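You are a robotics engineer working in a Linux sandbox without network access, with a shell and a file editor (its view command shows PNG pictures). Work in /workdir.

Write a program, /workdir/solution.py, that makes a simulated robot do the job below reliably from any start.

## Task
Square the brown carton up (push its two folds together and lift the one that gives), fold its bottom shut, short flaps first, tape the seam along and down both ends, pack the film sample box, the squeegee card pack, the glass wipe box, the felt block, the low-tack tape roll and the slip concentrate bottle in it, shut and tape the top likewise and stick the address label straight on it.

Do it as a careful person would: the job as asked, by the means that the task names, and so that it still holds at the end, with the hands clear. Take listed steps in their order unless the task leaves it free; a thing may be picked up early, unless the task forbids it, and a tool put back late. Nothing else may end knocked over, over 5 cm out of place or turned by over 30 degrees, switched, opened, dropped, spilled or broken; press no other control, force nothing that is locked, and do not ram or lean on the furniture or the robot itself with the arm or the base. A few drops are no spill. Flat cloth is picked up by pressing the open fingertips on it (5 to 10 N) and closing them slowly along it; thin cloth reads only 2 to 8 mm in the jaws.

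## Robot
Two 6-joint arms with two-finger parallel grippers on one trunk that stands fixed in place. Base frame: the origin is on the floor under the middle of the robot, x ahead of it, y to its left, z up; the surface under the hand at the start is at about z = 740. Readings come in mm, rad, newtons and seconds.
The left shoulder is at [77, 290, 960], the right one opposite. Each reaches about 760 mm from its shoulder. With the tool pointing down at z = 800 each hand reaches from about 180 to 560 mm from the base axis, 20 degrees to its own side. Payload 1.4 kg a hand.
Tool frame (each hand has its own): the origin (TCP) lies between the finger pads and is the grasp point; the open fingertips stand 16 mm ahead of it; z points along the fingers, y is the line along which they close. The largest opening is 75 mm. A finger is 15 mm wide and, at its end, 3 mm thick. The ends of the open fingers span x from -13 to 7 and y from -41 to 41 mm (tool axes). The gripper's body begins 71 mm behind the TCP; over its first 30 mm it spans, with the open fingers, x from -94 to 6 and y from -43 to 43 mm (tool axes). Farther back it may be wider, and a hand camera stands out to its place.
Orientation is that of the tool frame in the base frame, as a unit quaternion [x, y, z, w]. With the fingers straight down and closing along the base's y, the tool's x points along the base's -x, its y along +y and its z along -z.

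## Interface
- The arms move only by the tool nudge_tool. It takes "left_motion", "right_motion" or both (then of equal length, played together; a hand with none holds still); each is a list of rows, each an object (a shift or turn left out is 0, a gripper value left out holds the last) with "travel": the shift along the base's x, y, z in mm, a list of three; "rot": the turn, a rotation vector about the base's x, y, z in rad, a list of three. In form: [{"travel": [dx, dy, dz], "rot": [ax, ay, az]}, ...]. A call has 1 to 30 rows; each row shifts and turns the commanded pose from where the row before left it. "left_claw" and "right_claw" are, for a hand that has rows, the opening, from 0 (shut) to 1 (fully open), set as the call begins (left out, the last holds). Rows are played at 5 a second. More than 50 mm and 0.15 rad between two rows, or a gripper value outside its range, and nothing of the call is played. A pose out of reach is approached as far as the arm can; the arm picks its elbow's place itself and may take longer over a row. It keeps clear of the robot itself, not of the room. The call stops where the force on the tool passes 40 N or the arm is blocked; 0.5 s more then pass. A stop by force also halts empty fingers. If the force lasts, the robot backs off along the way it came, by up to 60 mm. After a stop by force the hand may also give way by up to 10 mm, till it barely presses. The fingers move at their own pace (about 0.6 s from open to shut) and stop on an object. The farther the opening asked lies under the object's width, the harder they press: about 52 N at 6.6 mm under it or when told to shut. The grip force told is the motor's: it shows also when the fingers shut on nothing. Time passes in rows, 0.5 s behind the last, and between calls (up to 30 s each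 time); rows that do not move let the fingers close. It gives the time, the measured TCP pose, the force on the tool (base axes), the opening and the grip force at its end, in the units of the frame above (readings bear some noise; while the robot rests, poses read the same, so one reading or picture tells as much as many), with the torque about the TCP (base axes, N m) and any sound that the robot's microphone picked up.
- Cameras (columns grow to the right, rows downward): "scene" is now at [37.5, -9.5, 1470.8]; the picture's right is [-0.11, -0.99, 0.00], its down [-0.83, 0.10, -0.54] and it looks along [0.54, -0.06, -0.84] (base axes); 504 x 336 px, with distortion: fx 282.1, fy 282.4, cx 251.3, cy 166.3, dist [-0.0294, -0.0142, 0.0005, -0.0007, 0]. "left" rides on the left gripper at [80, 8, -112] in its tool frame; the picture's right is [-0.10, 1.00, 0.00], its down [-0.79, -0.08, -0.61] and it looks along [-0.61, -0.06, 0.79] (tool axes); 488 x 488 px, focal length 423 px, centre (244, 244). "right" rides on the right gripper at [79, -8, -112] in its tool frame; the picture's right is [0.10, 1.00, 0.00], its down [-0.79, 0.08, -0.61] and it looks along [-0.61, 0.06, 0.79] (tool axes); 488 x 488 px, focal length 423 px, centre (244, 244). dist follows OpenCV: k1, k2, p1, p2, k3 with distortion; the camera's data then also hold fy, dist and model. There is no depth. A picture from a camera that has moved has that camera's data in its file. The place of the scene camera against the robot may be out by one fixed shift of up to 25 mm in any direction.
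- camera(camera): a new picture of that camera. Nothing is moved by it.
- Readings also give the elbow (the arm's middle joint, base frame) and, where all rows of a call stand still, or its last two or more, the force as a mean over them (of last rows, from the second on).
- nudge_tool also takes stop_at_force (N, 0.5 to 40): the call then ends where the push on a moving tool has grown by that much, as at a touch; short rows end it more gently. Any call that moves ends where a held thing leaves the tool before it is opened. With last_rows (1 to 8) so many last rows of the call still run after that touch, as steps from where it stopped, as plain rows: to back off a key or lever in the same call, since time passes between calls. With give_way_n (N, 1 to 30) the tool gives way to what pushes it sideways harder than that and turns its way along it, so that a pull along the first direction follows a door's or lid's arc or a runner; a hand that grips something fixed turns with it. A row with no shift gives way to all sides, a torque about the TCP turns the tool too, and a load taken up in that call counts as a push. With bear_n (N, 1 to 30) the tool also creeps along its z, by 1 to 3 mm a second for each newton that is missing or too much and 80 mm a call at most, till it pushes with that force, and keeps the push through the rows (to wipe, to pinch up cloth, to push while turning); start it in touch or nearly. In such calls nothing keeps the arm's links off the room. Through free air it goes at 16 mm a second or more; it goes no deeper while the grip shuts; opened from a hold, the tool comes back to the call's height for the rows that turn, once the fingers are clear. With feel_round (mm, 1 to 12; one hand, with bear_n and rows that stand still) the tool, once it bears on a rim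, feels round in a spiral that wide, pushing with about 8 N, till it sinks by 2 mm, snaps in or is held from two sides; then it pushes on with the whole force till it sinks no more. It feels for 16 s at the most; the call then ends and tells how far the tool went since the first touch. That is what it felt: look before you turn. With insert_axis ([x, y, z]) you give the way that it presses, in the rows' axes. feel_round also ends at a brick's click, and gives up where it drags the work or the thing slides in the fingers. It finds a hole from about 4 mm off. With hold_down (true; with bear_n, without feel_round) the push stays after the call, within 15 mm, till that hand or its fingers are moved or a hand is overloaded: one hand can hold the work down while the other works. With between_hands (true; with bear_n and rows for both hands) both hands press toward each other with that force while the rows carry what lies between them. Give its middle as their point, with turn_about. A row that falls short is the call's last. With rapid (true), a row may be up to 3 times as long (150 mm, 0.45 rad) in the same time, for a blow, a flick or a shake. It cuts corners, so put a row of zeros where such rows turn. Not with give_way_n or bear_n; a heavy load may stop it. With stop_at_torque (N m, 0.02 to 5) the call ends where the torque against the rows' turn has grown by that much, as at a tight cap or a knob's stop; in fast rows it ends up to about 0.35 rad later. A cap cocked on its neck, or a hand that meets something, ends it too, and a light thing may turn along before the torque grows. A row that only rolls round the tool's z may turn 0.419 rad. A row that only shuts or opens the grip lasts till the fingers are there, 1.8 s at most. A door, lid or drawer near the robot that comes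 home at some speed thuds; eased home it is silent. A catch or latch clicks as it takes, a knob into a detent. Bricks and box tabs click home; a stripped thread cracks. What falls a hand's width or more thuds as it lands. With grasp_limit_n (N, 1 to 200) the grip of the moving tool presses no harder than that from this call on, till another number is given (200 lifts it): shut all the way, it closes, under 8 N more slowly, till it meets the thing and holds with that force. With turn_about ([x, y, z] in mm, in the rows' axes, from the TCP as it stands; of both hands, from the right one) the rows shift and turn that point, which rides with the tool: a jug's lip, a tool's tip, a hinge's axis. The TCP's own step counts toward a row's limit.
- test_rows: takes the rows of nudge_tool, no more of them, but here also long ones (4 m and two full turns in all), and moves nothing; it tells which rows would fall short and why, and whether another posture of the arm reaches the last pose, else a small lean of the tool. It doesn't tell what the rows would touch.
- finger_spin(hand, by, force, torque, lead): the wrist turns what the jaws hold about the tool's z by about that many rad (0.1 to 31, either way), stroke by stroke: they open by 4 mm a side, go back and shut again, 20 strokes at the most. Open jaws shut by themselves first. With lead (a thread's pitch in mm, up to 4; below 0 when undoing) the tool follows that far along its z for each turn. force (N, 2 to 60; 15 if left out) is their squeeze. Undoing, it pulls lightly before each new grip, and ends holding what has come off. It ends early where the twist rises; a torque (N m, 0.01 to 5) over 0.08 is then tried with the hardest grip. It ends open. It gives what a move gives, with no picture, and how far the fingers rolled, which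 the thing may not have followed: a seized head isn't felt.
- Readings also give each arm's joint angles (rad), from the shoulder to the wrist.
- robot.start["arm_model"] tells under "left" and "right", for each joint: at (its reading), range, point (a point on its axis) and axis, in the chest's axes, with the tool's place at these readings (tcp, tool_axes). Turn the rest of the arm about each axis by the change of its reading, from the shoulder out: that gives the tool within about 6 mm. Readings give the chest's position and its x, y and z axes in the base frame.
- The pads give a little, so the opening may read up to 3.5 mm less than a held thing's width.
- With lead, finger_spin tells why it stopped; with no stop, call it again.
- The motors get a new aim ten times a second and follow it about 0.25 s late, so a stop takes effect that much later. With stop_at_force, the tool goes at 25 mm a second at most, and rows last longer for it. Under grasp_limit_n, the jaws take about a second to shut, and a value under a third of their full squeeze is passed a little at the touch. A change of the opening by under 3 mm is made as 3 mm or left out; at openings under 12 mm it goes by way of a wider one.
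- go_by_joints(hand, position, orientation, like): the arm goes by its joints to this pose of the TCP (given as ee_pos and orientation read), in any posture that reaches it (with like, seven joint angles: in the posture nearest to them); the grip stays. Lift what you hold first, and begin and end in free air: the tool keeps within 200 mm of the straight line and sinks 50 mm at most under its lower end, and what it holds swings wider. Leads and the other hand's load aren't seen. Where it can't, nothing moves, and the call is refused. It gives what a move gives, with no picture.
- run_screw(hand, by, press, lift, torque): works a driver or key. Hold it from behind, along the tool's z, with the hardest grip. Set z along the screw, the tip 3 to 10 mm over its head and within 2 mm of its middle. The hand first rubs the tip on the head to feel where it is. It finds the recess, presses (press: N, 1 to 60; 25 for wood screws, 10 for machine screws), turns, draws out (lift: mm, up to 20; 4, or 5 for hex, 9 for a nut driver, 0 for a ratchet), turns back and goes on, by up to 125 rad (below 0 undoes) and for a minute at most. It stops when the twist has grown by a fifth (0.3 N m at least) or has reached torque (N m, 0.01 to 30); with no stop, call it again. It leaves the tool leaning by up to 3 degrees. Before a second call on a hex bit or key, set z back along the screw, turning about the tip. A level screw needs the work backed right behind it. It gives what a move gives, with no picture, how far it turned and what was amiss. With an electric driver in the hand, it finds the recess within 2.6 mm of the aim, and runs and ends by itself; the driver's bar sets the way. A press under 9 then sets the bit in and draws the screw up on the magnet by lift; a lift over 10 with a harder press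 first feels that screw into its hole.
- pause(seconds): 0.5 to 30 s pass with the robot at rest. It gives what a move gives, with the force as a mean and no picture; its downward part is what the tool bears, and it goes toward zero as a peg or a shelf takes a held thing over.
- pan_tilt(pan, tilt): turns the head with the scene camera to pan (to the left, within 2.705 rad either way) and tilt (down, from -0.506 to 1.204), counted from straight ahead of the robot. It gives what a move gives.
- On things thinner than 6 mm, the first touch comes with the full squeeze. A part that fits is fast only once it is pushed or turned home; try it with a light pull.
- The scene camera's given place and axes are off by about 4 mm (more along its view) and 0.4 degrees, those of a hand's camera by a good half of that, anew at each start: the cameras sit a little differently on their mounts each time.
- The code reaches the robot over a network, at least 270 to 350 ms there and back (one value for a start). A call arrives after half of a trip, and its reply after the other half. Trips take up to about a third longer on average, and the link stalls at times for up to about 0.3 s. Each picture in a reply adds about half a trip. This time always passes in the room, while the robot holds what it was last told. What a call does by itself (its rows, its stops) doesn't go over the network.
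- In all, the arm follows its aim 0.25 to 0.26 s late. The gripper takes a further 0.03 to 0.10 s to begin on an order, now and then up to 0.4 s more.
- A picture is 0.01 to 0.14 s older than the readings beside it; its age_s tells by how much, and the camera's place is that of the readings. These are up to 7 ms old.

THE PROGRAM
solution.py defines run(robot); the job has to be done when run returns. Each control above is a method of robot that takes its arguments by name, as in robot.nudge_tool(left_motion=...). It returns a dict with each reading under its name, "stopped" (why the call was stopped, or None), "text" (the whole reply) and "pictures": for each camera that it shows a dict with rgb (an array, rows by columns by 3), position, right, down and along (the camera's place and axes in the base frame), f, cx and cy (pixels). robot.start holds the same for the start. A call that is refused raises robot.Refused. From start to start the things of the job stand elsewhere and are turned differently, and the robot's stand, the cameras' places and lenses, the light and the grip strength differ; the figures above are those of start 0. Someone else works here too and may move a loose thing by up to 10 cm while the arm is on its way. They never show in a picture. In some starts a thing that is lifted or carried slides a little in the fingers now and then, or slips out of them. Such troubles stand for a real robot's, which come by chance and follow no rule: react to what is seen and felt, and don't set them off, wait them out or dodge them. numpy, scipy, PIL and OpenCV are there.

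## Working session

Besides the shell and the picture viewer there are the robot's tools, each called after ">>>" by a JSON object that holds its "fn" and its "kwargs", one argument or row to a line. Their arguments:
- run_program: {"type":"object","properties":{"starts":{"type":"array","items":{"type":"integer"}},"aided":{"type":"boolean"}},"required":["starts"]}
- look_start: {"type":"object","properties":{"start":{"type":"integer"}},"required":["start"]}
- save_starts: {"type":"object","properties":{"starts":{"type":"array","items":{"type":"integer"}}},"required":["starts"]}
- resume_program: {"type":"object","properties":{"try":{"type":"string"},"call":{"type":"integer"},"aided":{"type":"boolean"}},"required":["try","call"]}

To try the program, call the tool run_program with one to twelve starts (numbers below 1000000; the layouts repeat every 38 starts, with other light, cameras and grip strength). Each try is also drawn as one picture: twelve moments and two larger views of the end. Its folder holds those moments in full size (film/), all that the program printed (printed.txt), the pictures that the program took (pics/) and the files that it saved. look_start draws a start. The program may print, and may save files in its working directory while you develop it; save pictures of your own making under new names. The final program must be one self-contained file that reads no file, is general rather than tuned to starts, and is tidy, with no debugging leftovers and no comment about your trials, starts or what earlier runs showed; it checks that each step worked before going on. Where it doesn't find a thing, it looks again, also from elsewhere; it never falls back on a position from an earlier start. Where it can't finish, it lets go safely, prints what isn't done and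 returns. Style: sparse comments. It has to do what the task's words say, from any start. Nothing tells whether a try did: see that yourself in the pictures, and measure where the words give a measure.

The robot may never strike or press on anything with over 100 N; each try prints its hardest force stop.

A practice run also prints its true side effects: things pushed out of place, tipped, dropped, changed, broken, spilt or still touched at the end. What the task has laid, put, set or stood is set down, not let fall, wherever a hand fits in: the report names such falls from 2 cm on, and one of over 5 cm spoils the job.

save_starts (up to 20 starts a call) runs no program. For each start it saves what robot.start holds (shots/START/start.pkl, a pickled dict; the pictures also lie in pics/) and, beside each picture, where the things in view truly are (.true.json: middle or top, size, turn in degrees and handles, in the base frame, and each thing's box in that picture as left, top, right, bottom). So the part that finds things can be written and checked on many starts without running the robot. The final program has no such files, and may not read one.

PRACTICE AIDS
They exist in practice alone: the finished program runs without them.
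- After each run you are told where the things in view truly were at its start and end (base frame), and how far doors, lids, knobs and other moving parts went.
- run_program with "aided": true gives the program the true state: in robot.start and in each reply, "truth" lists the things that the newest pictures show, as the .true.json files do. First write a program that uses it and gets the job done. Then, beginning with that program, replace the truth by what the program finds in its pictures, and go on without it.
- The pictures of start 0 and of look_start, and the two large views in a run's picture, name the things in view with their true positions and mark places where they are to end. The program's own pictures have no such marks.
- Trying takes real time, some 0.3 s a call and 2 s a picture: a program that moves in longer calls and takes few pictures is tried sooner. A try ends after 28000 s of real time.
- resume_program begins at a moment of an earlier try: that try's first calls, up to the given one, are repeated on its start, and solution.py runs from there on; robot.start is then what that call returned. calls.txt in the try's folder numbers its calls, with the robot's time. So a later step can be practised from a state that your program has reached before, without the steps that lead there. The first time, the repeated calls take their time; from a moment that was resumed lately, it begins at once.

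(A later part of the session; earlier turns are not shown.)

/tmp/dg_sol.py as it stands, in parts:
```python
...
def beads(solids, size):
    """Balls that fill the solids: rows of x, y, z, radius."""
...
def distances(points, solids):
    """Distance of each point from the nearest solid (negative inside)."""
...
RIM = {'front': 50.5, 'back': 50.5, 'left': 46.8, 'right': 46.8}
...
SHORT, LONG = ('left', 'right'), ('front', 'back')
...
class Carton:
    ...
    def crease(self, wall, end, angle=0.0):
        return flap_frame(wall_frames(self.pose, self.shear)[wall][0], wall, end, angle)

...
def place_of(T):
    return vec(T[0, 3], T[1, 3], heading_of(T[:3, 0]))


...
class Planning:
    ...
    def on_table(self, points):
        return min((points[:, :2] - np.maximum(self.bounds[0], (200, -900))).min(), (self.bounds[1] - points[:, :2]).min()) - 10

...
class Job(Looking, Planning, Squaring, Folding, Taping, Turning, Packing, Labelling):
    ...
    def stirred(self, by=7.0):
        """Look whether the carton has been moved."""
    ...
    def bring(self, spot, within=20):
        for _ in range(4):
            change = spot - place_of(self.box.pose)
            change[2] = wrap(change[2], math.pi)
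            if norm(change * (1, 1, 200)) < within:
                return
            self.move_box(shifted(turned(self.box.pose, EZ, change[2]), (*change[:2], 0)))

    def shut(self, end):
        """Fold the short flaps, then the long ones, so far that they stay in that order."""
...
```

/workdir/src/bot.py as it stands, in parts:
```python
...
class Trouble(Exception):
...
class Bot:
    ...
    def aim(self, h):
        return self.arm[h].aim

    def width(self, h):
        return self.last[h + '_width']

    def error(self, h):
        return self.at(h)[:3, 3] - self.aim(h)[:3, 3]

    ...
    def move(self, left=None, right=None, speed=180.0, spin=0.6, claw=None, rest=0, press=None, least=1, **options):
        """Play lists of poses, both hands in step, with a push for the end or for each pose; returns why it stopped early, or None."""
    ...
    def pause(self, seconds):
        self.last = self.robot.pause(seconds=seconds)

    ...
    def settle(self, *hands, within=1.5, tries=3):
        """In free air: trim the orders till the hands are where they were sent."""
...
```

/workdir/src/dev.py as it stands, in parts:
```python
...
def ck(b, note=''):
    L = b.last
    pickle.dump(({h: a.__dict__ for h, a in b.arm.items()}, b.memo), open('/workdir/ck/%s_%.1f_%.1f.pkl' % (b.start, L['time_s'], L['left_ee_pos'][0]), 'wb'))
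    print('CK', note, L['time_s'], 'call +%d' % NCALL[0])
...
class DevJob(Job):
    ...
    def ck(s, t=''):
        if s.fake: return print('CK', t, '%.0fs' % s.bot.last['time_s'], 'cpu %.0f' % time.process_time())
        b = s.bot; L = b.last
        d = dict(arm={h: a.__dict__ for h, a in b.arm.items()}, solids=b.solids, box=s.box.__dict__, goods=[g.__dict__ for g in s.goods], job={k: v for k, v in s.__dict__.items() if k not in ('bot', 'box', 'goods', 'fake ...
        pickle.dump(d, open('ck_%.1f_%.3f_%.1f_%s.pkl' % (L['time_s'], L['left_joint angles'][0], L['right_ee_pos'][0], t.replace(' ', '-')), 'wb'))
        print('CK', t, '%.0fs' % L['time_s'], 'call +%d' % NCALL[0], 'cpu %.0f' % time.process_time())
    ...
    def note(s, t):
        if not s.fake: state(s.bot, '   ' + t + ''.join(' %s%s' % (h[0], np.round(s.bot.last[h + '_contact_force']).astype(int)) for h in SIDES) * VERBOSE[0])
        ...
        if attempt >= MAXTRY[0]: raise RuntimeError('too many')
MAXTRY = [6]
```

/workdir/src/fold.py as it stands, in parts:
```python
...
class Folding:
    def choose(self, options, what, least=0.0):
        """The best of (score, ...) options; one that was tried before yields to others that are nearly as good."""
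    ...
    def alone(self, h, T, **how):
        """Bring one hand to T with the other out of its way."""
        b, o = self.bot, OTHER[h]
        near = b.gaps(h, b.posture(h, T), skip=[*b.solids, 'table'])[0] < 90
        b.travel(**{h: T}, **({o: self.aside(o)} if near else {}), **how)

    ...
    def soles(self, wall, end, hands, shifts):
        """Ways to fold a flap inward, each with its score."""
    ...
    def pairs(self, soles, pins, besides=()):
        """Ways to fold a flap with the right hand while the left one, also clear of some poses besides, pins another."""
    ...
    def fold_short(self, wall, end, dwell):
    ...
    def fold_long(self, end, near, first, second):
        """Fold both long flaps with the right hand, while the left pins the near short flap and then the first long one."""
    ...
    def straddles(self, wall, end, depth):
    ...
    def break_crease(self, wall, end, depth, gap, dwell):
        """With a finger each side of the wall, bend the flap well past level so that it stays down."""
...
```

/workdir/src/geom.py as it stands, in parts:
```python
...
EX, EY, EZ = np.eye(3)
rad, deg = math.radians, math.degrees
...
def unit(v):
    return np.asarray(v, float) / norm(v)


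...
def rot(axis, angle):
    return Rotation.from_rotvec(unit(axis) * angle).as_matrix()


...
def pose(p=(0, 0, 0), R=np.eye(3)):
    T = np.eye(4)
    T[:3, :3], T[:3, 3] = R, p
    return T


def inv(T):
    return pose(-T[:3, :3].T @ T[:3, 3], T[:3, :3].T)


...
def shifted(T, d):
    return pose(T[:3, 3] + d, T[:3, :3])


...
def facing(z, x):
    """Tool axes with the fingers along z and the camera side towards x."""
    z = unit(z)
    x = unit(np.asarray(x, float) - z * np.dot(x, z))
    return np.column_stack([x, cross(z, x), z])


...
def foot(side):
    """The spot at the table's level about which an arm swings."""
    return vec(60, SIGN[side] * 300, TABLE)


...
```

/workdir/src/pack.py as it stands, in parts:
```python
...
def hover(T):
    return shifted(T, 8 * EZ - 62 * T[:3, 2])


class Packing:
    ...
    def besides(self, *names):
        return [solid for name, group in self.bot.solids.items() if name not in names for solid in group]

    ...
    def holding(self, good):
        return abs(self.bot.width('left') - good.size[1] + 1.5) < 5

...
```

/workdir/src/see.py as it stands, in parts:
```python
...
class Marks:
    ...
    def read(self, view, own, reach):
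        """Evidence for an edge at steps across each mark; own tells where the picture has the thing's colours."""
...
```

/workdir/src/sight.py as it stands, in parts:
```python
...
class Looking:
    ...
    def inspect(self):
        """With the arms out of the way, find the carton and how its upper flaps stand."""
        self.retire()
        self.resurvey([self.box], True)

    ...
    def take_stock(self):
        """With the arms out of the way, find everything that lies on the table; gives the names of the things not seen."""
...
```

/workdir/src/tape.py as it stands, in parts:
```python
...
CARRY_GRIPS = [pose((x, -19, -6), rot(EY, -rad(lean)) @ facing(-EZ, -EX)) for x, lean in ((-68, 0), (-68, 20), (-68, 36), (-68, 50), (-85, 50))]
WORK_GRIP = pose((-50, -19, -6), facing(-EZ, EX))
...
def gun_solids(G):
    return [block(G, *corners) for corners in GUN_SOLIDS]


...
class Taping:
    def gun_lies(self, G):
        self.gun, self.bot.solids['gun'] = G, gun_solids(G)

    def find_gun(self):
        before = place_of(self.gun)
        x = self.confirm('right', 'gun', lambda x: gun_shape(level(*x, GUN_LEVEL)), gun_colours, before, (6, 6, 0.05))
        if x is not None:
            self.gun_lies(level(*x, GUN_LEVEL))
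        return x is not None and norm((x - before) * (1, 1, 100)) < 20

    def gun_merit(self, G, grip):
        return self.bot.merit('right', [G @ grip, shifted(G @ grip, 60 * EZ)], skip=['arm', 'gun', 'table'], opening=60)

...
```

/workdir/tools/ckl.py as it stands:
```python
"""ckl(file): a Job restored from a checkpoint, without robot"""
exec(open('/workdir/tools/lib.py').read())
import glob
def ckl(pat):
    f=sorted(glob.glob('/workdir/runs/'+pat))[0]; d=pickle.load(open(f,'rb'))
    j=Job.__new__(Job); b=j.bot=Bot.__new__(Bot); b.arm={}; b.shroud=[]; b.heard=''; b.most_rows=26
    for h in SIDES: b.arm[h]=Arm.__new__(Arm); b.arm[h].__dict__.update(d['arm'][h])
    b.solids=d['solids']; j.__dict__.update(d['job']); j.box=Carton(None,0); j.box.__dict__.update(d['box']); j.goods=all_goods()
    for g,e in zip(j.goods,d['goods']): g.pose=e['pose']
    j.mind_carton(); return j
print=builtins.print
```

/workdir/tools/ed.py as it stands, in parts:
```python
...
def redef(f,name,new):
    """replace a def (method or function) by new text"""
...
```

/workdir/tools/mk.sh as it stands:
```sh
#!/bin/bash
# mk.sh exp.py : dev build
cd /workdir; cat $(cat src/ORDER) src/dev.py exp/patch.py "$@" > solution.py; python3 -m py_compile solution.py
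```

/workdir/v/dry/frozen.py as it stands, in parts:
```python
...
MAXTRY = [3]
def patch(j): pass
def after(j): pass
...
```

View /workdir/v/a.png

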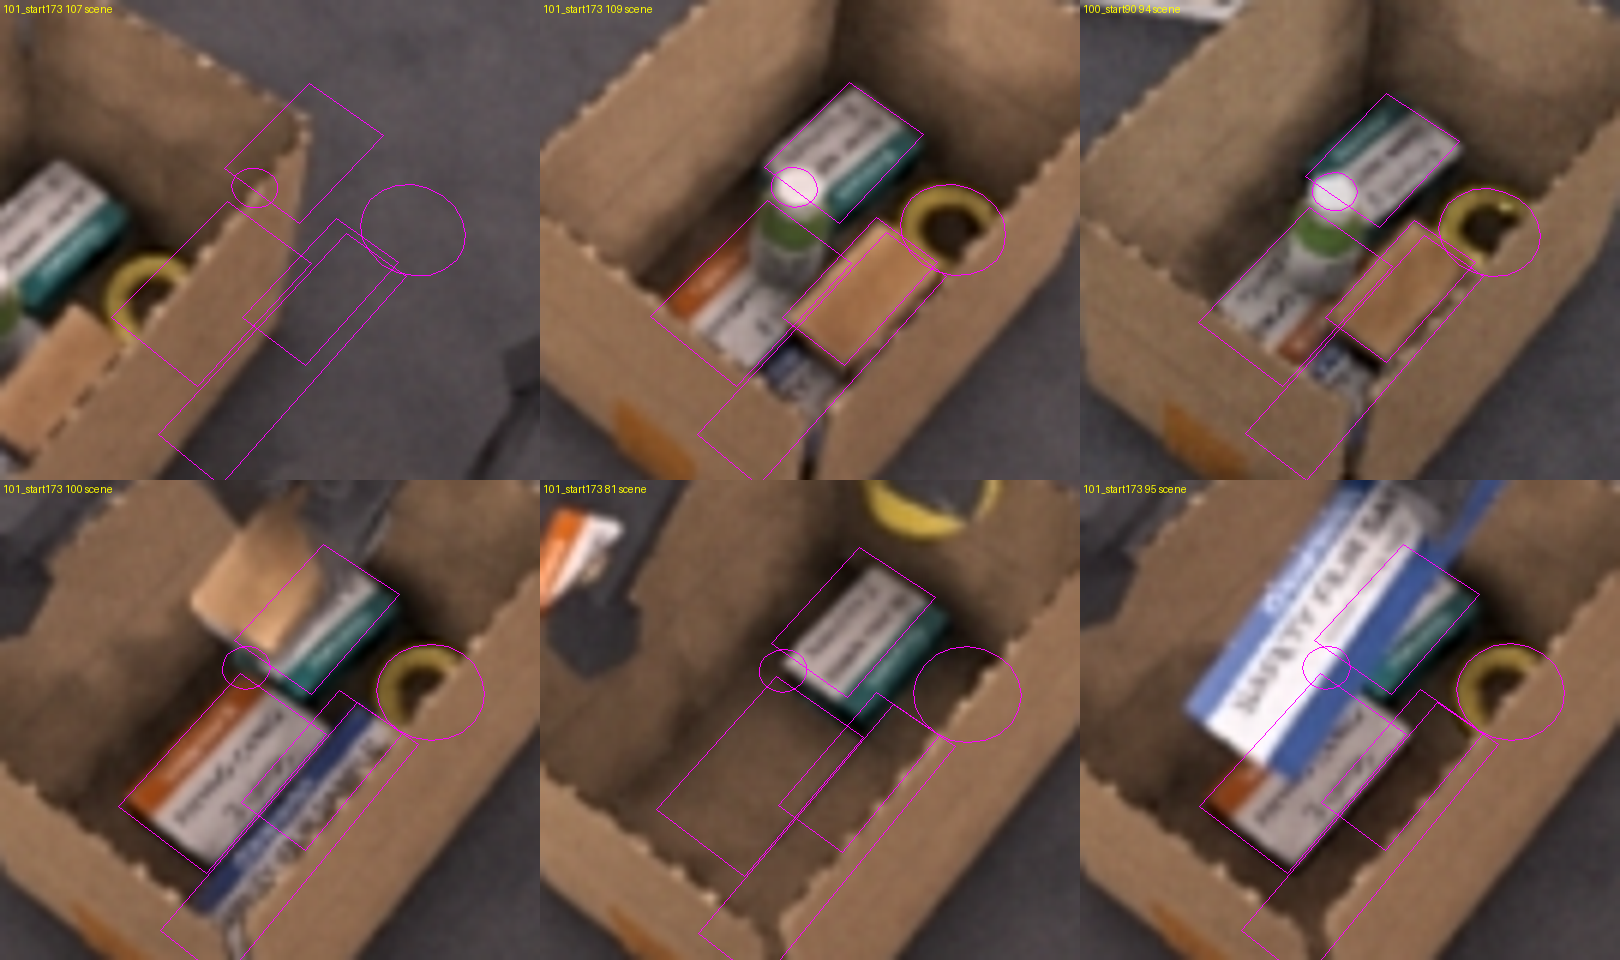

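```bash
cd /workdir; export OMP_NUM_THREADS=1; tools/e <<'E'
redef('fold','break_crease','''    def break_crease(self, wall, end):
        """With a finger each side of the wall, bend the flap well past level so that it stays down; False if that was not begun."""
        b, box, outward = self.bot, self.box, self.box.crease(wall, end)[:3, 1]
        h, _, (above, *way) = self.choose(self.straddles(wall, end, 30 if end == 'top' else 36), 'set the %s %s flap' % (wall, end), -8)
        self.alone(h, above, claw={h: 60})
        if self.stirred():
            return False
        b.settle(h, within=2)
        for out in (4, 12):
            touch, level, deep = (shifted(T, out * outward) for T in way)
            b.move(**{h: [touch, level]}, press={h: -7 * EZ}, speed=50)
            self.note('level') #DEV
            if b.error(h)[2] < 15:
                b.move(**{h: deep}, press={h: -6 * EZ}, speed=40)
                self.note('deep') #DEV
            if b.error(h)[2] < 15:
                b.move(**{h: shifted(deep, (6 - out / 2) * outward)}, claw={h: 22}, press={h: -4 * EZ}, least=2, rest=2)
                self.note('squeezed') #DEV
                b.pause(15)
                b.move(**{h: deep}, claw={h: 60}, least=2, rest=1)
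                box.flaps[wall, end] = rad(87)
                break
            b.move(**{h: shifted(touch, 15 * EZ)}, press={h: np.zeros(3)}, speed=90)
        else:
            level = b.aim(h)
        b.move(**{h: [level, above]}, press={h: np.zeros(3)}, speed=90)
        return True
''')
sub('fold','''    def fold_long(self, end, near, first, second):
        """Fold both long flaps with the right hand, while the left pins the near short flap and then the first long one."""''','''    def fold_long(self, end, short, first, second):
        """Fold both long flaps with the right hand, while the left pins a short flap and then the first long one."""''')
sub('fold','self.pins(near, end, first)','self.pins(short, end, first)')
sub('fold','(near, end): rad(90)}','(short, end): rad(90)}')
redef('job','shut','''    def shut(self, end):
        """Fold the short flaps, then the long ones. These jam unless one short flap is set to stay down and the other is pinned."""
        box, bent = self.box, collections.Counter()
        for _ in range(14):
            self.inspect()
            self.ck('shut ' + end) #DEV
            angle = {wall: deg(box.flaps[wall, end]) for wall in RIM}
            braced = self.taped or max(angle[wall] for wall in SHORT) > 35
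            self.bring(self.tape_spot, 35 if braced else 90)
            near, far = sorted(SHORT, key=lambda w: -box.crease(w, end)[1, 3])
            first, second = sorted(LONG, key=lambda w: box.crease(w, end)[0, 3])
            if min(angle[first], angle[second]) > 35:
                return
            free, springy = angle[first] < 35, angle[far] < 79 and not (bent[near] and angle[near] >= 79)
            if free and angle[far] < 35:
                self.fold_short(far, end, 2)
            elif free and springy and bent[far] < 2:
                bent[far] += self.break_crease(far, end)
            elif free and angle[near] < 35:
                self.fold_short(near, end, 5)
            elif free and springy and bent[near] < 2:
                bent[near] += self.break_crease(near, end)
            else:
                self.fold_long(end, far if bent[near] and angle[near] > angle[far] else near, first, second)
        raise Trouble('the %s flaps do not stay folded' % end)
''')
sub('pack','((52, 52, 19), (72, -31, 0)','((52, 52, 19), (74, -31, 0)')
sub('pack','((140, 36, 36), (-30, -29, 0)','((140, 36, 36), (-33, -29, 0)')
sub('pack','''        self.note('in') #DEV
''','''        self.note('in') #DEV
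        if self.holding(good) and b.error('left')[2] > 9:
            path[-2:] = [shifted(T, -8 * K[:3, 0]) for T in path[-2:]]
            b.move(left=[shifted(path[-2], 8 * K[:3, 0] + 5 * EZ), shifted(path[-2], 5 * EZ), path[-1]], speed=30)
            self.note('in again') #DEV
''')
sub('tape','''    def take_gun(self):
        """Get the gun into the hand ready for taping, turning it on the table first if need be."""
        for _ in range(8):
''','''    def gun_slides(self):
        """Ways to take the handle aslant, and how far the gun can then slide towards the arm."""
        others, inward = self.besides('gun'), unit((foot('right') - self.gun[:3, 3]) * (1, 1, 0))
        for x, lean, side, way in itertools.product((-60, -85), (25, -25, 35, -35, 45, -45, 52, -52), (1, -1), (60, 90, 120, 150)):
            grip, G = pose((x, -19, 2), rot(EX, rad(lean)) @ facing(-EZ, side * EX)), shifted(self.gun, way * inward)
            points = beads(gun_solids(G), 25)[:, :3]
            room = min(distances(points, others).min() - 25, self.on_table(points) + 15, self.gun_merit(self.gun, grip), self.gun_merit(G, grip), 12)
            yield room + 0.05 * way - 0.1 * abs(lean), x, lean, side, grip, G

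    def fetch_gun(self):
        """Slide the gun nearer if it lies out of reach; False if it does not."""
        b = self.bot
        if max(self.gun_merit(self.gun, grip) for grip in [WORK_GRIP, *CARRY_GRIPS]) > -15:
            return False
        *_, grip, G = self.choose(self.gun_slides(), 'reach the tape gun', -15)
        self.alone('right', shifted(self.gun @ grip, 60 * EZ), claw={'right': 56})
        b.settle('right')
        before = self.gun
        if self.find_gun():
            G = G @ inv(before) @ self.gun
            b.move(right=[hover(self.gun @ grip), self.gun @ grip], speed=60)
            b.settle('right', within=2, tries=1)
            b.move(claw={'right': 0}, rest=4, grasp_limit_n=30)
            self.note('gun aslant w%.1f' % b.width('right')) #DEV
            b.move(right=G @ grip, speed=40, rest=1)
            self.note('gun slid w%.1f' % b.width('right')) #DEV
            b.move(claw={'right': 56}, rest=2)
            b.move(right=hover(G @ grip), speed=80)
            self.gun_lies(G)
            self.take_stock()
        return True

    def take_gun(self):
        """Get the gun into the hand ready for taping, turning it on the table first if need be."""
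        for _ in range(8):
            if self.fetch_gun():
                continue
''')
sub('tape','''                return
            places = self.gun, self.gun_home
''','''                return
            if self.fetch_gun():
                continue
            places = self.gun, self.gun_home
''')
E
cat > /tmp/a.py <<'E'
exec(open('/workdir/tools/ckl.py').read())
j=ckl('101_start155/ck_57*trouble*'); b=j.bot
for o in sorted(j.gun_slides(),key=rating)[-6:]: print(np.round(o[:4],1), place_of(o[-1]), max(j.gun_merit(o[-1],g) for g in [WORK_GRIP,*CARRY_GRIPS]))
for run,pat in (('101_start167','ck_1177*'),('101_start170','ck_1164*'),('101_start173','ck_3374*')):
    j=ckl(run+'/'+pat); b=j.bot; box=j.box; end='top'; j.attempt=0
    near, far = sorted(SHORT, key=lambda w: -box.crease(w, end)[1, 3])
    first, second = sorted(LONG, key=lambda w: box.crease(w, end)[0, 3])
    box.flaps[near,end]=rad(84)
    pins=list(j.pins(far,end,first))
    for sh in ((-70,),(-88,)):
        so=list(j.soles(first,end,['right'],sh))
        print(' pairs',sh, sorted([(round(float(o[0]),1),*o[1:8]) for o in j.pairs(so,pins)])[-2:])
E
python3 /tmp/a.py; grep -n "def confirm" -A22 src/sight.py; for s in 155 167 170 173; do grep -n 'CK shut top\|CK trouble\|CK film\|CK squeegee' runs/101_start$s/log.txt | head -7; done
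```

```text
[ 15. -85. -45.   1.] [ 504.7 -422.3    1.3] 25.0
[ 15. -85. -45.  -1.] [ 504.7 -422.3    1.3] 25.0
[ 16. -60. -35.   1.] [ 504.7 -422.3    1.3] 25.0
[ 16. -60. -35.  -1.] [ 504.7 -422.3    1.3] 25.0
[ 16. -85. -35.   1.] [ 504.7 -422.3    1.3] 25.0
[ 16. -85. -35.  -1.] [ 504.7 -422.3    1.3] 25.0
 pairs (-70,) [(-4.2, -70, 20, -90, 32, 0, 55, -90), (-4.1, -70, 20, -90, 32, -20, 55, -90)]
 pairs (-88,) [(2.0, -88, 20, -90, 32, -20, 30, -90), (2.0, -88, 20, -90, 32, 20, 45, 180)]
 pairs (-70,) [(1.5, -70, 0, -90, 32, -20, 45, -90), (1.5, -70, 0, -90, 32, 0, 45, -90)]
 pairs (-88,) [(2.0, -88, 20, -90, 32, -20, 30, -90), (2.0, -88, 20, -90, 32, 20, 45, 180)]
 pairs (-70,) [(1.4, -70, 0, -90, 32, 20, 45, 180), (1.5, -70, 0, -90, 32, -20, 45, -90)]
 pairs (-88,) [(2.0, -88, 20, -90, 32, 0, 45, -90), (2.0, -88, 20, -90, 32, 20, 45, 180)]
256:    def confirm(self, h, name, shape, colours, guess, spread):
257-        """Refine a thing's place with a hand's camera. If it isn't there, look for it elsewhere and give None."""
258-        view = self.look(h)
259-        own, blur = colours(view), max(1.0, zoom(view, np.concatenate(corners_of(shape(guess))).mean(0)))
260-        fits = [fit(view, own, shape, start, spread, (5 * blur, 2.5 * blur, blur)) for start in [guess] + search(view, own, shape, [guess], 50)]
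261-        x, share, _ = max(fits, key=lambda f: f[1] + cover(view, own, shape(f[0])))
262-        self.confirmed(view, shape(x), share, cover(view, own, shape(x))) #DEV
263-        if share > 0.55 and cover(view, own, shape(x)) > 0.7:
264-            return x
265-        doubts = sum(norm(place - guess[:2]) < 7 for place in self.doubts)
266-        self.doubts.append(guess[:2])
267-        if doubts % 3 == 2:
268-            return guess
269-        if name in self.take_stock() or doubts:
270-            self.seek(name, guess[:2])
271-        return None
272-
273-    def take_stock(self):
274-        """With the arms out of the way, find everything that lies on the table; gives the names of the things not seen."""
275-        b = self.bot
276-        self.retire()
277-        view = self.look('scene')
278-        if self.box.shear < 2 * FLAT_SHEAR:
123:CK trouble 561s call +251 cpu 77
138:CK trouble 570s call +259 cpu 80
153:CK trouble 579s call +266 cpu 82
168:CK trouble 588s call +273 cpu 85
183:CK trouble 596s call +280 cpu 87
198:CK trouble 605s call +287 cpu 90
256:CK squeegee card pack 914s call +450 cpu 93
264:CK film sample box 957s call +476 cpu 95
298:CK shut top 1087s call +552 cpu 106
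306:CK shut top 1112s call +563 cpu 108
313:CK shut top 1150s call +576 cpu 110
321:CK shut top 1178s call +587 cpu 112
329:CK shut top 1210s call +602 cpu 114
203:CK squeegee card pack 838s call +381 cpu 95
211:CK film sample box 880s call +406 cpu 98
245:CK shut top 995s call +469 cpu 108
253:CK shut top 1021s call +480 cpu 110
260:CK shut top 1061s call +493 cpu 112
267:CK shut top 1100s call +505 cpu 114
274:CK shut top 1136s call +515 cpu 116
235:CK squeegee card pack 1014s call +471 cpu 149
253:CK film sample box 1109s call +531 cpu 154
284:CK shut top 1218s call +591 cpu 164
292:CK shut top 1245s call +603 cpu 166
299:CK shut top 1281s call +614 cpu 167
306:CK shut top 1318s call +625 cpu 169
313:CK shut top 1357s call +638 cpu 172
```

```bash
cd /workdir; export OMP_NUM_THREADS=1; tools/e <<'E'
sub('fold',"(-15, -45, -70))","(-15, -45, -70, -85))")
E
cat exp/full.py | head -5; sed -i "s/^def patch(j): pass/def patch(j): j.until = 'fold and tape the bottom' if 'fold and tape the bottom' not in j.done else 'fold and tape the top'/" exp/full.py; sed -i 's/^MAXTRY = \[6\]/MAXTRY = [0]/' src/dev.py; tools/mk.sh exp/full.py
```

```text
UNTIL = None
def run(robot):
    j=DevJob(robot); j.until=getattr(robot,'until',None) if j.fake else UNTIL
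    if j.done: patch(j)
    try:
```

>>> {"fn": "resume_program", "kwargs": {
  "try": "101_start167",
  "call": 587,
  "aided": true
}}

```text
start 167: the program ran to its end; ended at 1748 s after 258 calls; force stops 0; side effects: none; picture: runs/102_start167/film.png
truly, at the start (base frame, mm): brown carton middle [445.0, 35.0, 742.0], turned -90.0 degrees; film sample box middle [599.0, 401.0, 758.0], turned -113.0 degrees; brown carton inside top [400.0, 35.0, 818.0], turned -90.0 degrees; squeegee card pack middle [481.0, 327.0, 749.0], turned 11.0 degrees; glass wipe box middle [629.0, 127.0, 754.0], turned 49.0 degrees; felt block middle [365.0, 252.0, 752.0], turned 155.0 degrees; low-tack tape roll middle [314.0, 398.0, 749.0], turned 112.0 degrees; slip concentrate bottle middle [697.0, 279.0, 775.0], turned -142.0 degrees; brown carton back bottom flap middle [356.0, -115.0, 751.0], turned to 0.0 degrees (shut 90.0, open 0.0); brown carton front bottom flap middle [356.0, 35.0, 742.0], turned to 0.0 degrees (shut 90.0, open 0.0); brown carton left bottom flap middle [360.0, 70.0, 748.0], turned to 0.0 degrees (shut 90.0, open 0.0); brown carton back wall middle [445.0, -115.0, 751.0], turned to 178.0 degrees (shut 90.0, open 0.0); brown carton left wall middle [445.0, 70.0, 748.0], turned to 2.0 degrees (shut 90.0, open 0.0); brown carton left top flap middle [530.0, 70.0, 748.0], turned to 0.0 degrees (shut 90.0, open 0.0); brown carton back top flap middle [534.0, -115.0, 751.0], turned to 0.0 degrees (shut 90.0, open 0.0); brown carton front top flap middle [534.0, 35.0, 742.0], turned to 0.0 degrees (shut 90.0, open 0.0)
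truly, at the end (base frame, mm): brown carton middle [449.0, 28.0, 792.0], turned -29.0 degrees; address label middle [394.0, -68.0, 845.0], turned -120.0 degrees; red tape gun middle [468.0, -397.0, 769.0], turned 1.0 degrees
truly, parts that move: brown carton back bottom flap turns from 90 (shut) to 0 (open) degrees: 0 at the start, -17.5 to 90.3 on the way, 90 at the end; brown carton front bottom flap turns from 90 (shut) to 0 (open) degrees: 0 at the start, -0.6 to 90.7 on the way, 90 at the end; brown carton left bottom flap turns from 90 (shut) to 0 (open) degrees: 0 at the start, -0.5 to 97.4 on the way, 89.7 at the end; brown carton back wall turns from 90 (shut) to 0 (open) degrees: 178 at the start, 45 to 178 on the way, 90.6 at the end; brown carton left wall turns from 90 (shut) to 0 (open) degrees: 2 at the start, 2 to 135 on the way, 89.4 at the end; brown carton left top flap turns from 90 (shut) to 0 (open) degrees: 0 at the start, -1.4 to 136.9 on the way, 89.9 at the end; brown carton back top flap turns from 90 (shut) to 0 (open) degrees: 0 at the start, -0.9 to 90.3 on the way, 90.1 at the end; brown carton front top flap turns from 90 (shut) to 0 (open) degrees: 0 at the start, -16.3 to 90.3 on the way, 90.2 at the end
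left: []
```

>>> {"fn": "resume_program", "kwargs": {
  "try": "101_start155",
  "call": 259,
  "aided": true
}}

```text
start 155: the program ran to its end; ended at 991 s after 216 calls; force stops 0; side effects: none; picture: runs/103_start155/film.png
truly, at the start (base frame, mm): film sample box middle [553.0, 242.0, 758.0], turned 75.0 degrees; brown carton inside top [449.0, 0.0, 818.0], turned -96.0 degrees; squeegee card pack middle [699.0, 426.0, 749.0], turned 20.0 degrees; glass wipe box middle [424.0, 176.0, 754.0], turned -72.0 degrees; felt block middle [542.0, 425.0, 752.0], turned 23.0 degrees; low-tack tape roll middle [647.0, 230.0, 749.0], turned 164.0 degrees; slip concentrate bottle middle [445.0, 307.0, 775.0], turned -89.0 degrees; address label middle [784.0, -308.0, 815.0], turned -99.0 degrees; brown carton back bottom flap middle [389.0, -144.0, 751.0], turned to 0.0 degrees (shut 90.0, open 0.0); brown carton front bottom flap middle [405.0, 5.0, 742.0], turned to 0.0 degrees (shut 90.0, open 0.0); brown carton left bottom flap middle [412.0, 39.0, 748.0], turned to 0.0 degrees (shut 90.0, open 0.0); brown carton back wall middle [478.0, -153.0, 751.0], turned to 178.0 degrees (shut 90.0, open 0.0); brown carton left wall middle [497.0, 31.0, 748.0], turned to 2.0 degrees (shut 90.0, open 0.0); brown carton back top flap middle [566.0, -162.0, 751.0], turned to 0.0 degrees (shut 90.0, open 0.0); brown carton front top flap middle [582.0, -13.0, 742.0], turned to 0.0 degrees (shut 90.0, open 0.0); brown carton left top flap middle [581.0, 22.0, 748.0], turned to 0.0 degrees (shut 90.0, open 0.0)
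truly, at the end (base frame, mm): brown carton middle [473.0, 114.0, 792.0], turned -32.0 degrees; film sample box middle [478.0, 206.0, 758.0], turned -11.0 degrees; brown carton inside top [432.0, 49.0, 748.0], turned -32.0 degrees; squeegee card pack middle [429.0, 73.0, 755.0], turned -31.0 degrees; glass wipe box middle [510.0, 40.0, 761.0], turned -34.0 degrees; low-tack tape roll middle [482.0, -21.0, 757.0], turned 137.0 degrees; slip concentrate bottle middle [445.0, 307.0, 775.0], turned -89.0 degrees; address label middle [784.0, -308.0, 815.0], turned -99.0 degrees; brown carton front top flap middle [474.0, 116.0, 881.0], turned to -3.3 degrees (shut 90.0, open 0.0); brown carton front bottom flap middle [452.0, 82.0, 742.0], turned to 90.1 degrees (shut 90.0, open 0.0); brown carton left bottom flap middle [370.0, 88.0, 745.0], turned to 89.8 degrees (shut 90.0, open 0.0); brown carton left wall middle [338.0, 107.0, 792.0], turned to 89.2 degrees (shut 90.0, open 0.0); brown carton left top flap middle [337.0, 108.0, 877.0], turned to -1.2 degrees (shut 90.0, open 0.0); brown carton right bottom flap middle [495.0, 9.0, 745.0], turned to 89.8 degrees (shut 90.0, open 0.0); brown carton right wall middle [528.0, -11.0, 792.0], turned to 89.2 degrees (shut 90.0, open 0.0); brown carton right top flap middle [528.0, -11.0, 877.0], turned to -1.0 degrees (shut 90.0, open 0.0)
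truly, parts that move: brown carton back bottom flap turns from 90 (shut) to 0 (open) degrees: 0 at the start, -17.6 to 90.4 on the way, 90 at the end; brown carton front bottom flap turns from 90 (shut) to 0 (open) degrees: 0 at the start, -0.9 to 90.6 on the way, 90.1 at the end; brown carton left bottom flap turns from 90 (shut) to 0 (open) degrees: 0 at the start, -1.7 to 98.7 on the way, 89.8 at the end; brown carton back wall turns from 90 (shut) to 0 (open) degrees: 178 at the start, 45 to 178 on the way, 90.8 at the end; brown carton left wall turns from 90 (shut) to 0 (open) degrees: 2 at the start, 2 to 135 on the way, 89.2 at the end; brown carton back top flap turns from 90 (shut) to 0 (open) degrees: 0 at the start, -1.5 to 3 on the way, 1.1 at the end; brown carton front top flap turns from 90 (shut) to 0 (open) degrees: 0 at the start, -16.3 to 4.1 on the way, -3.3 at the end; brown carton left top flap turns from 90 (shut) to 0 (open) degrees: 0 at the start, -1.2 to 6.2 on the way, -1.2 at the end
TROUBLE 991s film sample box a thing slipped out of the left hand
FAILED after ['squeegee card pack'] RuntimeError('too many')
```

```bash
cd /workdir; grep -n "def patch" -r src exp tools | head; W=150 tools/lg 102_167 'resume' 'CK gun top' | grep -v 'tips\|clasp' | head -60; W=150 tools/lg 103_155 'resume' 'CK gun bottom' | grep -v 'press\|tips\|clasp\|stock' | head -30; W=150 tools/lg 103_155 'CK turn it' 'xxx' | grep -v 'press\|tips\|clasp\|stock\|^survey' | tail -32
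```

```text
exp/patch.py:1:def patch(j): pass
resume /workdir/runs/101_start167/ck_1177.5_-0.813_207.5_shut-top.pkl
survey v1 1178s 0.95 0.91 100 at 399,-86,794 y-47 sh89 | err [-5 -1 1] r[0 0 0] sh-0 Lt49/? Rt72/75
CK shut top 1178s call +1
 choose set the right top flap [3.2, 'right', -15]
survey v2 1184s 0.94 0.91 90 at 399,-86,794 y-47 sh89 | err [-5 -2 1] r[0 0 0] sh-0 Ft-3/-4 Lt49/49 Rt72/75
 level 1187s box 404,-84,792 yaw-47 sh90 Bb89 Fb89 Rb89 Ft-4 Rt106 | l e-4,-3,0 F0,0,0 r e-11,-2,-13 F0,0,3 
 deep 1188s box 404,-84,792 yaw-47 sh90 Bb89 Fb89 Rb89 Ft-4 Rt124 | l e-4,-3,0 F0,0,0 r e-13,-1,-4 F-1,0,6 
 squeezed 1190s box 406,-86,792 yaw-47 sh90 Bb89 Fb89 Rb89 Ft-4 Rt125 | l e-4,-3,0 F0,0,0 r e-15,2,-4 F-2,1,4 
survey v3 1213s 0.94 0.92 109 at 401,-88,794 y-47 sh89 | err [-5 -1 2] r[0 0 0] sh-0 Lt49/? Rt35/75
CK shut top 1213s call +11
 choose set the right top flap [3.0, 'right', -10]
survey v4 1218s 0.93 0.92 100 at 401,-88,794 y-47 sh89 | err [-5 -2 2] r[0 0 0] sh-0 Ft-3/-4 Lt49/49 Rt35/75
 level 1222s box 406,-87,792 yaw-47 sh90 Bb89 Fb89 Rb89 Ft-4 Rt108 | l e-4,-3,1 F0,0,1 r e-8,-4,-14 F0,0,3 
 deep 1224s box 406,-87,792 yaw-47 sh90 Bb89 Fb89 Rb89 Ft-4 Rt124 | l e-4,-3,1 F0,0,1 r e-8,-5,-1 F-1,0,7 
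 squeezed 1226s box 409,-89,792 yaw-47 sh90 Bb89 Fb89 Rb89 Ft-4 Rt125 | l e-4,-3,1 F0,0,1 r e-11,0,-1 F-2,0,5 
survey v5 1249s 0.93 0.91 103 at 404,-91,794 y-46 sh89 | err [-6 -1 1] r[0 0 0] sh-0 Lt49/? Rt33/75
CK shut top 1249s call +22
 choose fold a short top flap [-0.1, 'right', 0, -20, 0]
survey v6 1255s 0.93 0.91 98 at 404,-91,794 y-47 sh89 | err [-6 -1 1] r[0 0 0] sh0 Ft-3/-4 Lt49/49 Rt33/75
 press 1259s box 409,-90,792 yaw-47 sh90 Fb89 Rb89 Ft-4 Lt49 Rt75 | l e-4,-4,0 F0,0,0 r e-4,-7,-24 F0,0,1 
 press 1261s box 409,-90,792 yaw-47 sh90 Fb89 Rb89 Ft-4 Lt49 Rt76 | l e-4,-4,0 F0,0,0 r e-4,-7,-24 F0,0,1 
 press 1262s box 409,-90,792 yaw-47 sh90 Fb89 Rb89 Ft-4 Lt49 Rt86 | l e-4,-4,0 F0,0,0 r e-4,-8,-23 F0,-1,1 
 press 1264s box 409,-90,792 yaw-47 sh90 Fb89 Rb89 Ft-4 Lt49 Rt94 | l e-4,-4,0 F0,0,0 r e1,-11,-11 F1,-3,3 
survey v7 1274s 0.93 0.91 99 at 404,-91,794 y-46 sh89 | err [-6 -1 1] r[0 0 0] sh0 Lt49/? Rt33/75
CK shut top 1274s call +33
 choose fold a short top flap [-3.9, 'right', 0, -20, -30]
survey v8 1279s 0.93 0.91 98 at 404,-91,794 y-47 sh89 | err [-6 -1 1] r[0 0 0] sh0 Ft-3/-4 Lt49/49 Rt33/75
 press 1284s box 409,-90,792 yaw-47 sh90 Bb89 Rb89 Ft-4 Lt49 Rt75 | l e-4,-4,0 F0,0,0 r e-3,-8,-25 F0,0,0 
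 press 1286s box 409,-89,792 yaw-47 sh90 Bb89 Rb89 Ft-4 Lt49 Rt77 | l e-4,-4,0 F0,0,0 r e-2,-8,-25 F-1,-1,1 
 press 1287s box 409,-90,792 yaw-47 sh90 Bb89 Rb89 Ft-4 Lt49 Rt86 | l e-4,-4,0 F0,0,0 r e-2,-9,-24 F0,-1,1 
 press 1289s box 409,-90,792 yaw-47 sh90 Bb89 Rb89 Ft-4 Lt48 Rt96 | l e-4,-4,0 F0,0,0 r e0,-11,-15 F0,-2,2 
survey v9 1298s 0.94 0.91 102 at 404,-91,794 y-46 sh89 | err [-6 -1 1] r[0 0 0] sh0 Lt49/? Rt33/75
CK shut top 1298s call +45
 choose fold a short top flap [-0.1, 'right', 0, -20, 0]
survey v10 1304s 0.93 0.91 96 at 404,-91,794 y-47 sh89 | err [-6 -1 2] r[0 0 0] sh0 Ft-3/-4 Lt49/48 Rt33/75
 press 1308s box 409,-90,792 yaw-47 sh90 Fb89 Rb89 Ft-4 Lt48 Rt75 | l e-4,-4,0 F0,0,0 r e-4,-7,-24 F0,-1,1 
 press 1309s box 409,-90,792 yaw-47 sh90 Fb89 Rb89 Ft-4 Lt48 Rt76 | l e-5,-4,0 F-1,0,0 r e-4,-7,-24 F0,0,0 
 press 1311s box 409,-90,792 yaw-47 sh90 Fb89 Rb89 Ft-4 Lt48 Rt86 | l e-4,-4,0 F0,0,0 r e-3,-8,-22 F0,-1,1 
 press 1313s box 409,-90,792 yaw-47 sh90 Fb89 Rb89 Ft-4 Lt48 Rt94 | l e-4,-4,0 F0,0,0 r e1,-11,-11 F0,-3,4 
survey v11 1322s 0.95 0.92 96 at 404,-91,794 y-47 sh89 | err [-5 -2 1] r[0 0 0] sh0 Lt49/? Rt73/75
CK shut top 1322s call +56
 choose set the left top flap [5.4, 'right', 20]
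survey v12 1329s 0.89 0.99 27 at 404,-91,794 y-47 sh89 | err [-5 -1 1] r[0 0 0] sh0 Ft-3/-4 Lt49/48 Rt73/75
 level 1332s box 409,-90,792 yaw-47 sh90 Bb89 Fb89 Lb89 Ft-4 Lt102 | l e-5,-4,1 F-1,0,1 r e-3,-9,-8 F1,0,4 
 deep 1334s box 409,-90,792 yaw-47 sh90 Bb89 Fb89 Lb89 Ft-4 Lt130 | l e-5,-4,1 F-1,0,1 r e-6,-9,-8 F0,-1,4 
 squeezed 1335s box 407,-88,792 yaw-47 sh90 Bb89 Fb89 Lb89 Ft-4 Lt136 | l e-5,-4,1 F-1,0,1 r e-5,-12,-9 F1,-1,2 
survey v13 1359s 0.95 0.92 114 at 399,-88,794 y-47 sh89 | err [-5 -2 1] r[0 0 0] sh0 Lt87/? Rt72/75
CK shut top 1359s call +66
 choose fold the long top flaps [0.7, -85, 20, -90, 20, 0, 45, 180]
survey v14 1368s 0.93 0.89 86 at 399,-88,794 y-47 sh89 | err [-5 -2 1] r[0 0 0] sh0 Ft-3/-4 Lt87/82 Rt72/75
 pinned 1376s box 404,-86,792 yaw-47 sh90 Fb89 Rb89 Ft-4 Lt82 Rt102 | l e-6,5,-12 F0,-1,2 
 press 1378s box 404,-86,792 yaw-47 sh90 Fb89 Rb89 Bt16 Ft-4 Lt82 Rt103 | l e-6,6,-13 F0,-1,2 r e-4,-2,-4 F-3,-4,7 
 press 1380s box 405,-86,792 yaw-47 sh90 Fb89 Rb89 Bt34 Ft-4 Lt84 Rt103 | l e-6,6,-13 F-1,-1,2 r e-5,-3,-3 F-3,-4,8 
 press 1382s box 405,-86,792 yaw-47 sh90 Fb89 Rb89 Bt53 Ft-4 Lt86 Rt104 | l e-4,10,-14 F0,0,2 r e-4,-3,-2 F-3,-4,8 
 press 1384s box 405,-86,792 yaw-47 sh90 Fb89 Rb89 Bt90 Ft-4 Lt90 Rt104 | l e-3,11,-14 F0,0,2 r e-3,-2,-11 F0,1,4 
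survey v15 1386s 0.89 0.95 72 at 399,-89,794 y-46 sh89 | err [-5 -3 2] r[0 0 1] sh0 Ft-3/-4 Bt90/90 Lt87/89 Rt90/102
 choose fold the long top flaps [0.2, -70, 160, 90, 85, -20, 30, -90]
 pinned 1398s box 405,-86,792 yaw-47 sh90 Lb89 Bt90 Ft-4 Lt90 Rt102 | l e-5,8,-1 F-3,3,10 r e-3,-2,-11 F0,0,4 
survey v16 1401s 0.94 0.97 51 at 398,-88,794 y-46 sh89 | err [-6 -2 2] r[0 0 1] sh0 Ft-3/-4 Bt90/90 Lt87/90 Rt90/90
 choose fold the long top flaps [0.3, -70, 160, 90]
resume /workdir/runs/101_start155/ck_570.4_-0.817_205.9_trouble.pkl
survey v1 574s 0.90 0.97 107 at 486,-85,866 y-42 sh88 Fb48/51 Bb47/? Lb90/? Rb91/?
CK shut bottom 574s call +1
 choose reach the tape gun [16.0, -60, -35, 1]
 confirm v2 0.76 0.92 [ 650. -443. 769.]
 gun aslant w37.2 591s box 482,-91,866 yaw-41 sh88 Rb93 | 
 gun slid w36.8 596s box 482,-91,866 yaw-41 sh88 Fb51 Rb93 | r e5,-3,4 F2,-1,-1 
survey v4 603s 0.90 0.97 107 at 486,-86,866 y-42 sh89 Fb48/51 Bb47/? Lb90/? Rb91/?
 poster [736.14, 131.65, -0.05, 0.52, 422.41, 304.33]
 confirm v5 0.88 0.93 [ 518. -409. 769.]
 gun gripped w21.8 620s box 481,-90,866 yaw-41 sh88 Fb51 Rb93 | l e-1,2,3 F0,0,2 
 grip v6 [-0.5 -1. -0.1 0. ]
CK gun bottom 622s call +26
CK turn it over 803s call +108
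 confirm v15 0.72 0.96 [679. 334. 754.]
 gripped w46.8 816s box 433,50,792 yaw-32 sh89 Fb90 Lb89 Rb91 Ft-3 | 
 INHAND [823.0] glass wi [-11. -3. 15.] -> [-10. -6. 18.] w46.8
 carried v17 w 46.8
 in 836s box 433,50,792 yaw-33 sh89 Bb90 Fb90 Lb89 Rb91 Ft-3 | 
CK glass wipe box 842s call +129
 confirm v20 0.89 0.97 [648. 235. 750.]
 gripped w49.8 858s box 433,50,792 yaw-32 sh89 Bb90 Fb90 Lb89 Rb89 Ft-3 | l e0,1,-3 F0,0,-1 
 carried v22 w 49.8
 INHAND [870.6] low-tack [-7. -4. 15.] -> [-6. -7. 18.] w49.8
 INHAND [875.7] low-tack [-6. -7. 18.] -> [-6. -4. 17.] w49.8
 in 879s box 434,51,792 yaw-33 sh89 Bb90 Fb90 Lb89 Rb89 | l e3,-5,8 F-1,0,2 
CK low-tack tape roll 885s call +154
 shift squeegee card pack (42, 0, 7) [700. 431.9] -> [526.5 242.7]
 confirm v25 0.61 0.94 [698. 430. 749.]
 gripped w52.8 902s box 434,47,792 yaw-32 sh88 Fb90 Ft-3 | l e-2,-1,-3 F0,0,0 
 confirm v26 0.97 0.99 [528. 241. 749.]
 gripped w52.8 926s box 433,48,792 yaw-32 sh89 Bb90 Fb90 Lb89 Rb89 Ft-3 | l e-3,0,-2 F0,0,0 
 carried v28 w 52.8
 in 943s box 432,48,792 yaw-32 sh89 Bb90 Fb90 Lb89 Rb89 Ft-3 | l e0,-1,3 F0,0,1 
CK squeegee card pack 949s call +190
 shift film sample box (0, 0, np.float64(12.0)) [467.9 476.8] -> [470.8 212.7]
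 confirm v31 0.98 0.98 [467. 475. 758.]
 gripped w35.5 966s box 433,48,792 yaw-32 sh89 Fb90 Lb89 Ft-3 | 
 INHAND [973.1] film sam [ 2. -1. 8.] -> [ 1. -5. 9.] w35.5
 confirm v32 0.98 0.98 [470. 212. 758.]
 gripped w35.8 987s box 433,48,792 yaw-32 sh89 Bb90 Fb90 Lb89 Rb89 Ft-3 | 
 INHAND [991.1] film sam [26. -4. 43.] -> [25. -5. 64.] w0.0
 >> [991.1] stopped in row 1 (left hand): the held thing left the tool; the commanded pose is now the measured one
film sample box: a thing slipped out of the left hand
CK trouble 991s call +216
```

```bash
cd /workdir; export OMP_NUM_THREADS=1; grep -n "def survey" -B32 -A62 src/sight.py | grep -v '#DEV' | cut -d- -f2- | sed -n 1,125p; sed -i "s/for run,n,m in .*/for run,n,m in (('101_start170',73,74),('101_start170',78,79),('101_start170',83,84),('103_start155',24,25),('103_start155',30,31),('101_start170',88,89)):/" /tmp/c.py; python3 /tmp/c.py
```

```text
        if min(sum(name == h for _, name, _ in sightings) for h in SIDES) < 5:
            raise Trouble('the hand cameras do not see the carton')
        self.adjust(sightings)

    def match(self, view, box, flaps, reach):
        """Fit a guess at the carton to a view: how well it is borne out, whether that is enough, and the carton."""
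        own, R = brown(view), box.pose[:3, :3]
        k = int(np.argmax(abs(R[2])))
        R = Rotation.from_rotvec(cross(R[:, k] * np.sign(R[2, k]), EZ)).as_matrix() @ R
        upper = [(wall, end) for wall in RIM for end in END if END[end] * R[2, 2] > 0.5 and end not in self.taped
                 and (wall in LONG or min(box.flaps[w, end] for w in LONG) < rad(35))]

        def model(x):
            return box.moved(pose((x[0], x[1], 0), rot(EZ, x[2]) @ R), x[3], zip(upper, x[4:])).settled()

        def shape(x):
            return model(x).prisms()
        guess = np.r_[box.pose[:2, 3], 0, box.shear, [box.flaps[key] for key in upper]]
        spread = np.r_[reach, reach, 0.005 * reach, 1e-3 if self.taped or box.shear < rad(5) else 0.06, [0.05] * len(upper)]
        starts = [guess + np.r_[0, 0, turn, 0, [0] * len(upper)] for turn in (0, -0.1, 0.1, -0.2, 0.2, -0.35, 0.35)[:3 if reach < 50 else 7]]
        fits = [fit(view, own, shape, guess, spread, (3.0, 1.5), start) for start in [guess] + search(view, own, shape, starts, 1.5 * reach)[:2]]
        x = max((f[0] for f in fits), key=lambda x: support(view, own, shape(x)))
        x[4:] = guess[4:]
        if flaps and upper:
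            x[4:] = list(read_flaps(view, own, model(x), upper).values())
        x, share, _ = fit(view, own, shape, np.r_[guess[:3], x[3:]], spread, (2.0, 1.2), x)
        covered, borne = cover(view, own, shape(x)), support(view, own, shape(x))
        x[4:] = x[4:] if flaps else guess[4:]
        return borne, share > 0.55 and covered > (0.62 if self.taped else 0.8), model(x)

194:    def survey(self, flaps=False, reach=20.0, guesses=None, view=None):
        """Find the carton anew near where it should be, on request with its upper flaps' angles. False if it isn't there."""
        view = view or self.look('scene')
        if 'gun' in self.bot.solids:
            view.open *= 1 - view.paint(corners_of(gun_shape(self.gun)), 2)
        _, found, box = max((self.match(view, box, flaps, reach) for box in guesses or [self.box]), key=rating)
        if found:
            self.box.__dict__.update(box.__dict__)
        self.mind_carton()
        return found

    def vantage(self, h, points, skip=(), distance=340.0, facing=EZ):
        """A view of some points from above and from the side they face, taken with a hand's camera past the other arm and the carton."""
        b, target = self.bot, np.mean(points, 0)
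        centres, radii = b.arm[OTHER[h]].balls(b.posture(OTHER[h]), skip=skip)

        def options():
            for k, R in enumerate(Rotation.random(12000, np.random.default_rng(0)).as_matrix()):
                farther = k % 2
                T = peering(h, target, R, distance + 110 * farther)
                eye = apply(T, camera_mount(h)[:3, 3])
                steep = min(unit(eye - target)[2], unit(eye - target) @ facing + 0.1)
                if steep > 0.48 and solve_arm(h, T)[1] > 0.12:
                    rays = np.linspace(points, [eye] * len(points), 20)[3:].reshape(-1, 3)
                    sight = min((np.linalg.norm(rays[:, None] - centres, axis=-1) - radii).min(), distances(rays, b.solids['carton']).min())
                    room = b.merit(h, [T], 45) - 25
                    yield min(room, sight, 10) + 25 * steep - 5 * farther if room > -8 else -100, k, round(steep, 2), T
        b.travel(**{h: self.choose(options(), 'look from close by', -30)[-1]})
        return self.look(h, skip)

    def mind_carton(self):
        """Have the arms keep off the carton, and on their ways also off all the room that its loose flaps may take."""
        box, end = self.box, self.upper_end()
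        self.bot.solids['carton'] = box.solids()
        corner = vec(LENGTH / 2, WIDTH / 2, 0)
        self.bot.shroud = [block(box.pose, -corner, corner + END[end] * (RIM['front'] + FLAP) * EZ)] if end and end not in self.taped else []

    def inspect(self):
        """With the arms out of the way, find the carton and how its upper flaps stand."""
        self.retire()
        self.resurvey([self.box], True)

    def resurvey(self, guesses, flaps=False):
        """Find the carton after a step that may have left it in one of several ways, the likeliest first."""
        self.box.__dict__.update(guesses[0].__dict__)
        if not self.survey(flaps, 30, guesses):
            self.retire()
            if not self.survey(flaps, 100, guesses) and not self.survey(flaps, 60, self.attitudes()):
                raise Trouble('lost sight of the carton')

    def attitudes(self):
        """Guesses at how an opened carton may rest where the most brown is, with its top as nearly as before as may be."""
        box, view = self.box, self.look('scene')
        solid = cv2.morphologyEx(brown(view) * over_table(view, self.bounds, TABLE + 60), cv2.MORPH_OPEN, np.ones((7, 7)))
        guesses = [box]
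        for blob in blobs(solid, 1500)[:1]:
            for yaw, tip in itertools.product(np.radians(range(0, 180, 36)), (np.eye(3), LYING)):
                ways = [rot(EZ, yaw + half) @ tip @ rot(EY, over) for half in (0, math.pi) for over in (0, math.pi)]
                R = max(ways, key=lambda R: np.trace(R.T @ box.pose[:3, :3]) + 2 * R[:, 2] @ box.pose[:3, 2])
                guesses.append(box.moved(pose(view.on_level(blob, TABLE + 90).mean(0), R)).settled())
        return guesses

    def confirm(self, h, name, shape, colours, guess, spread):
```

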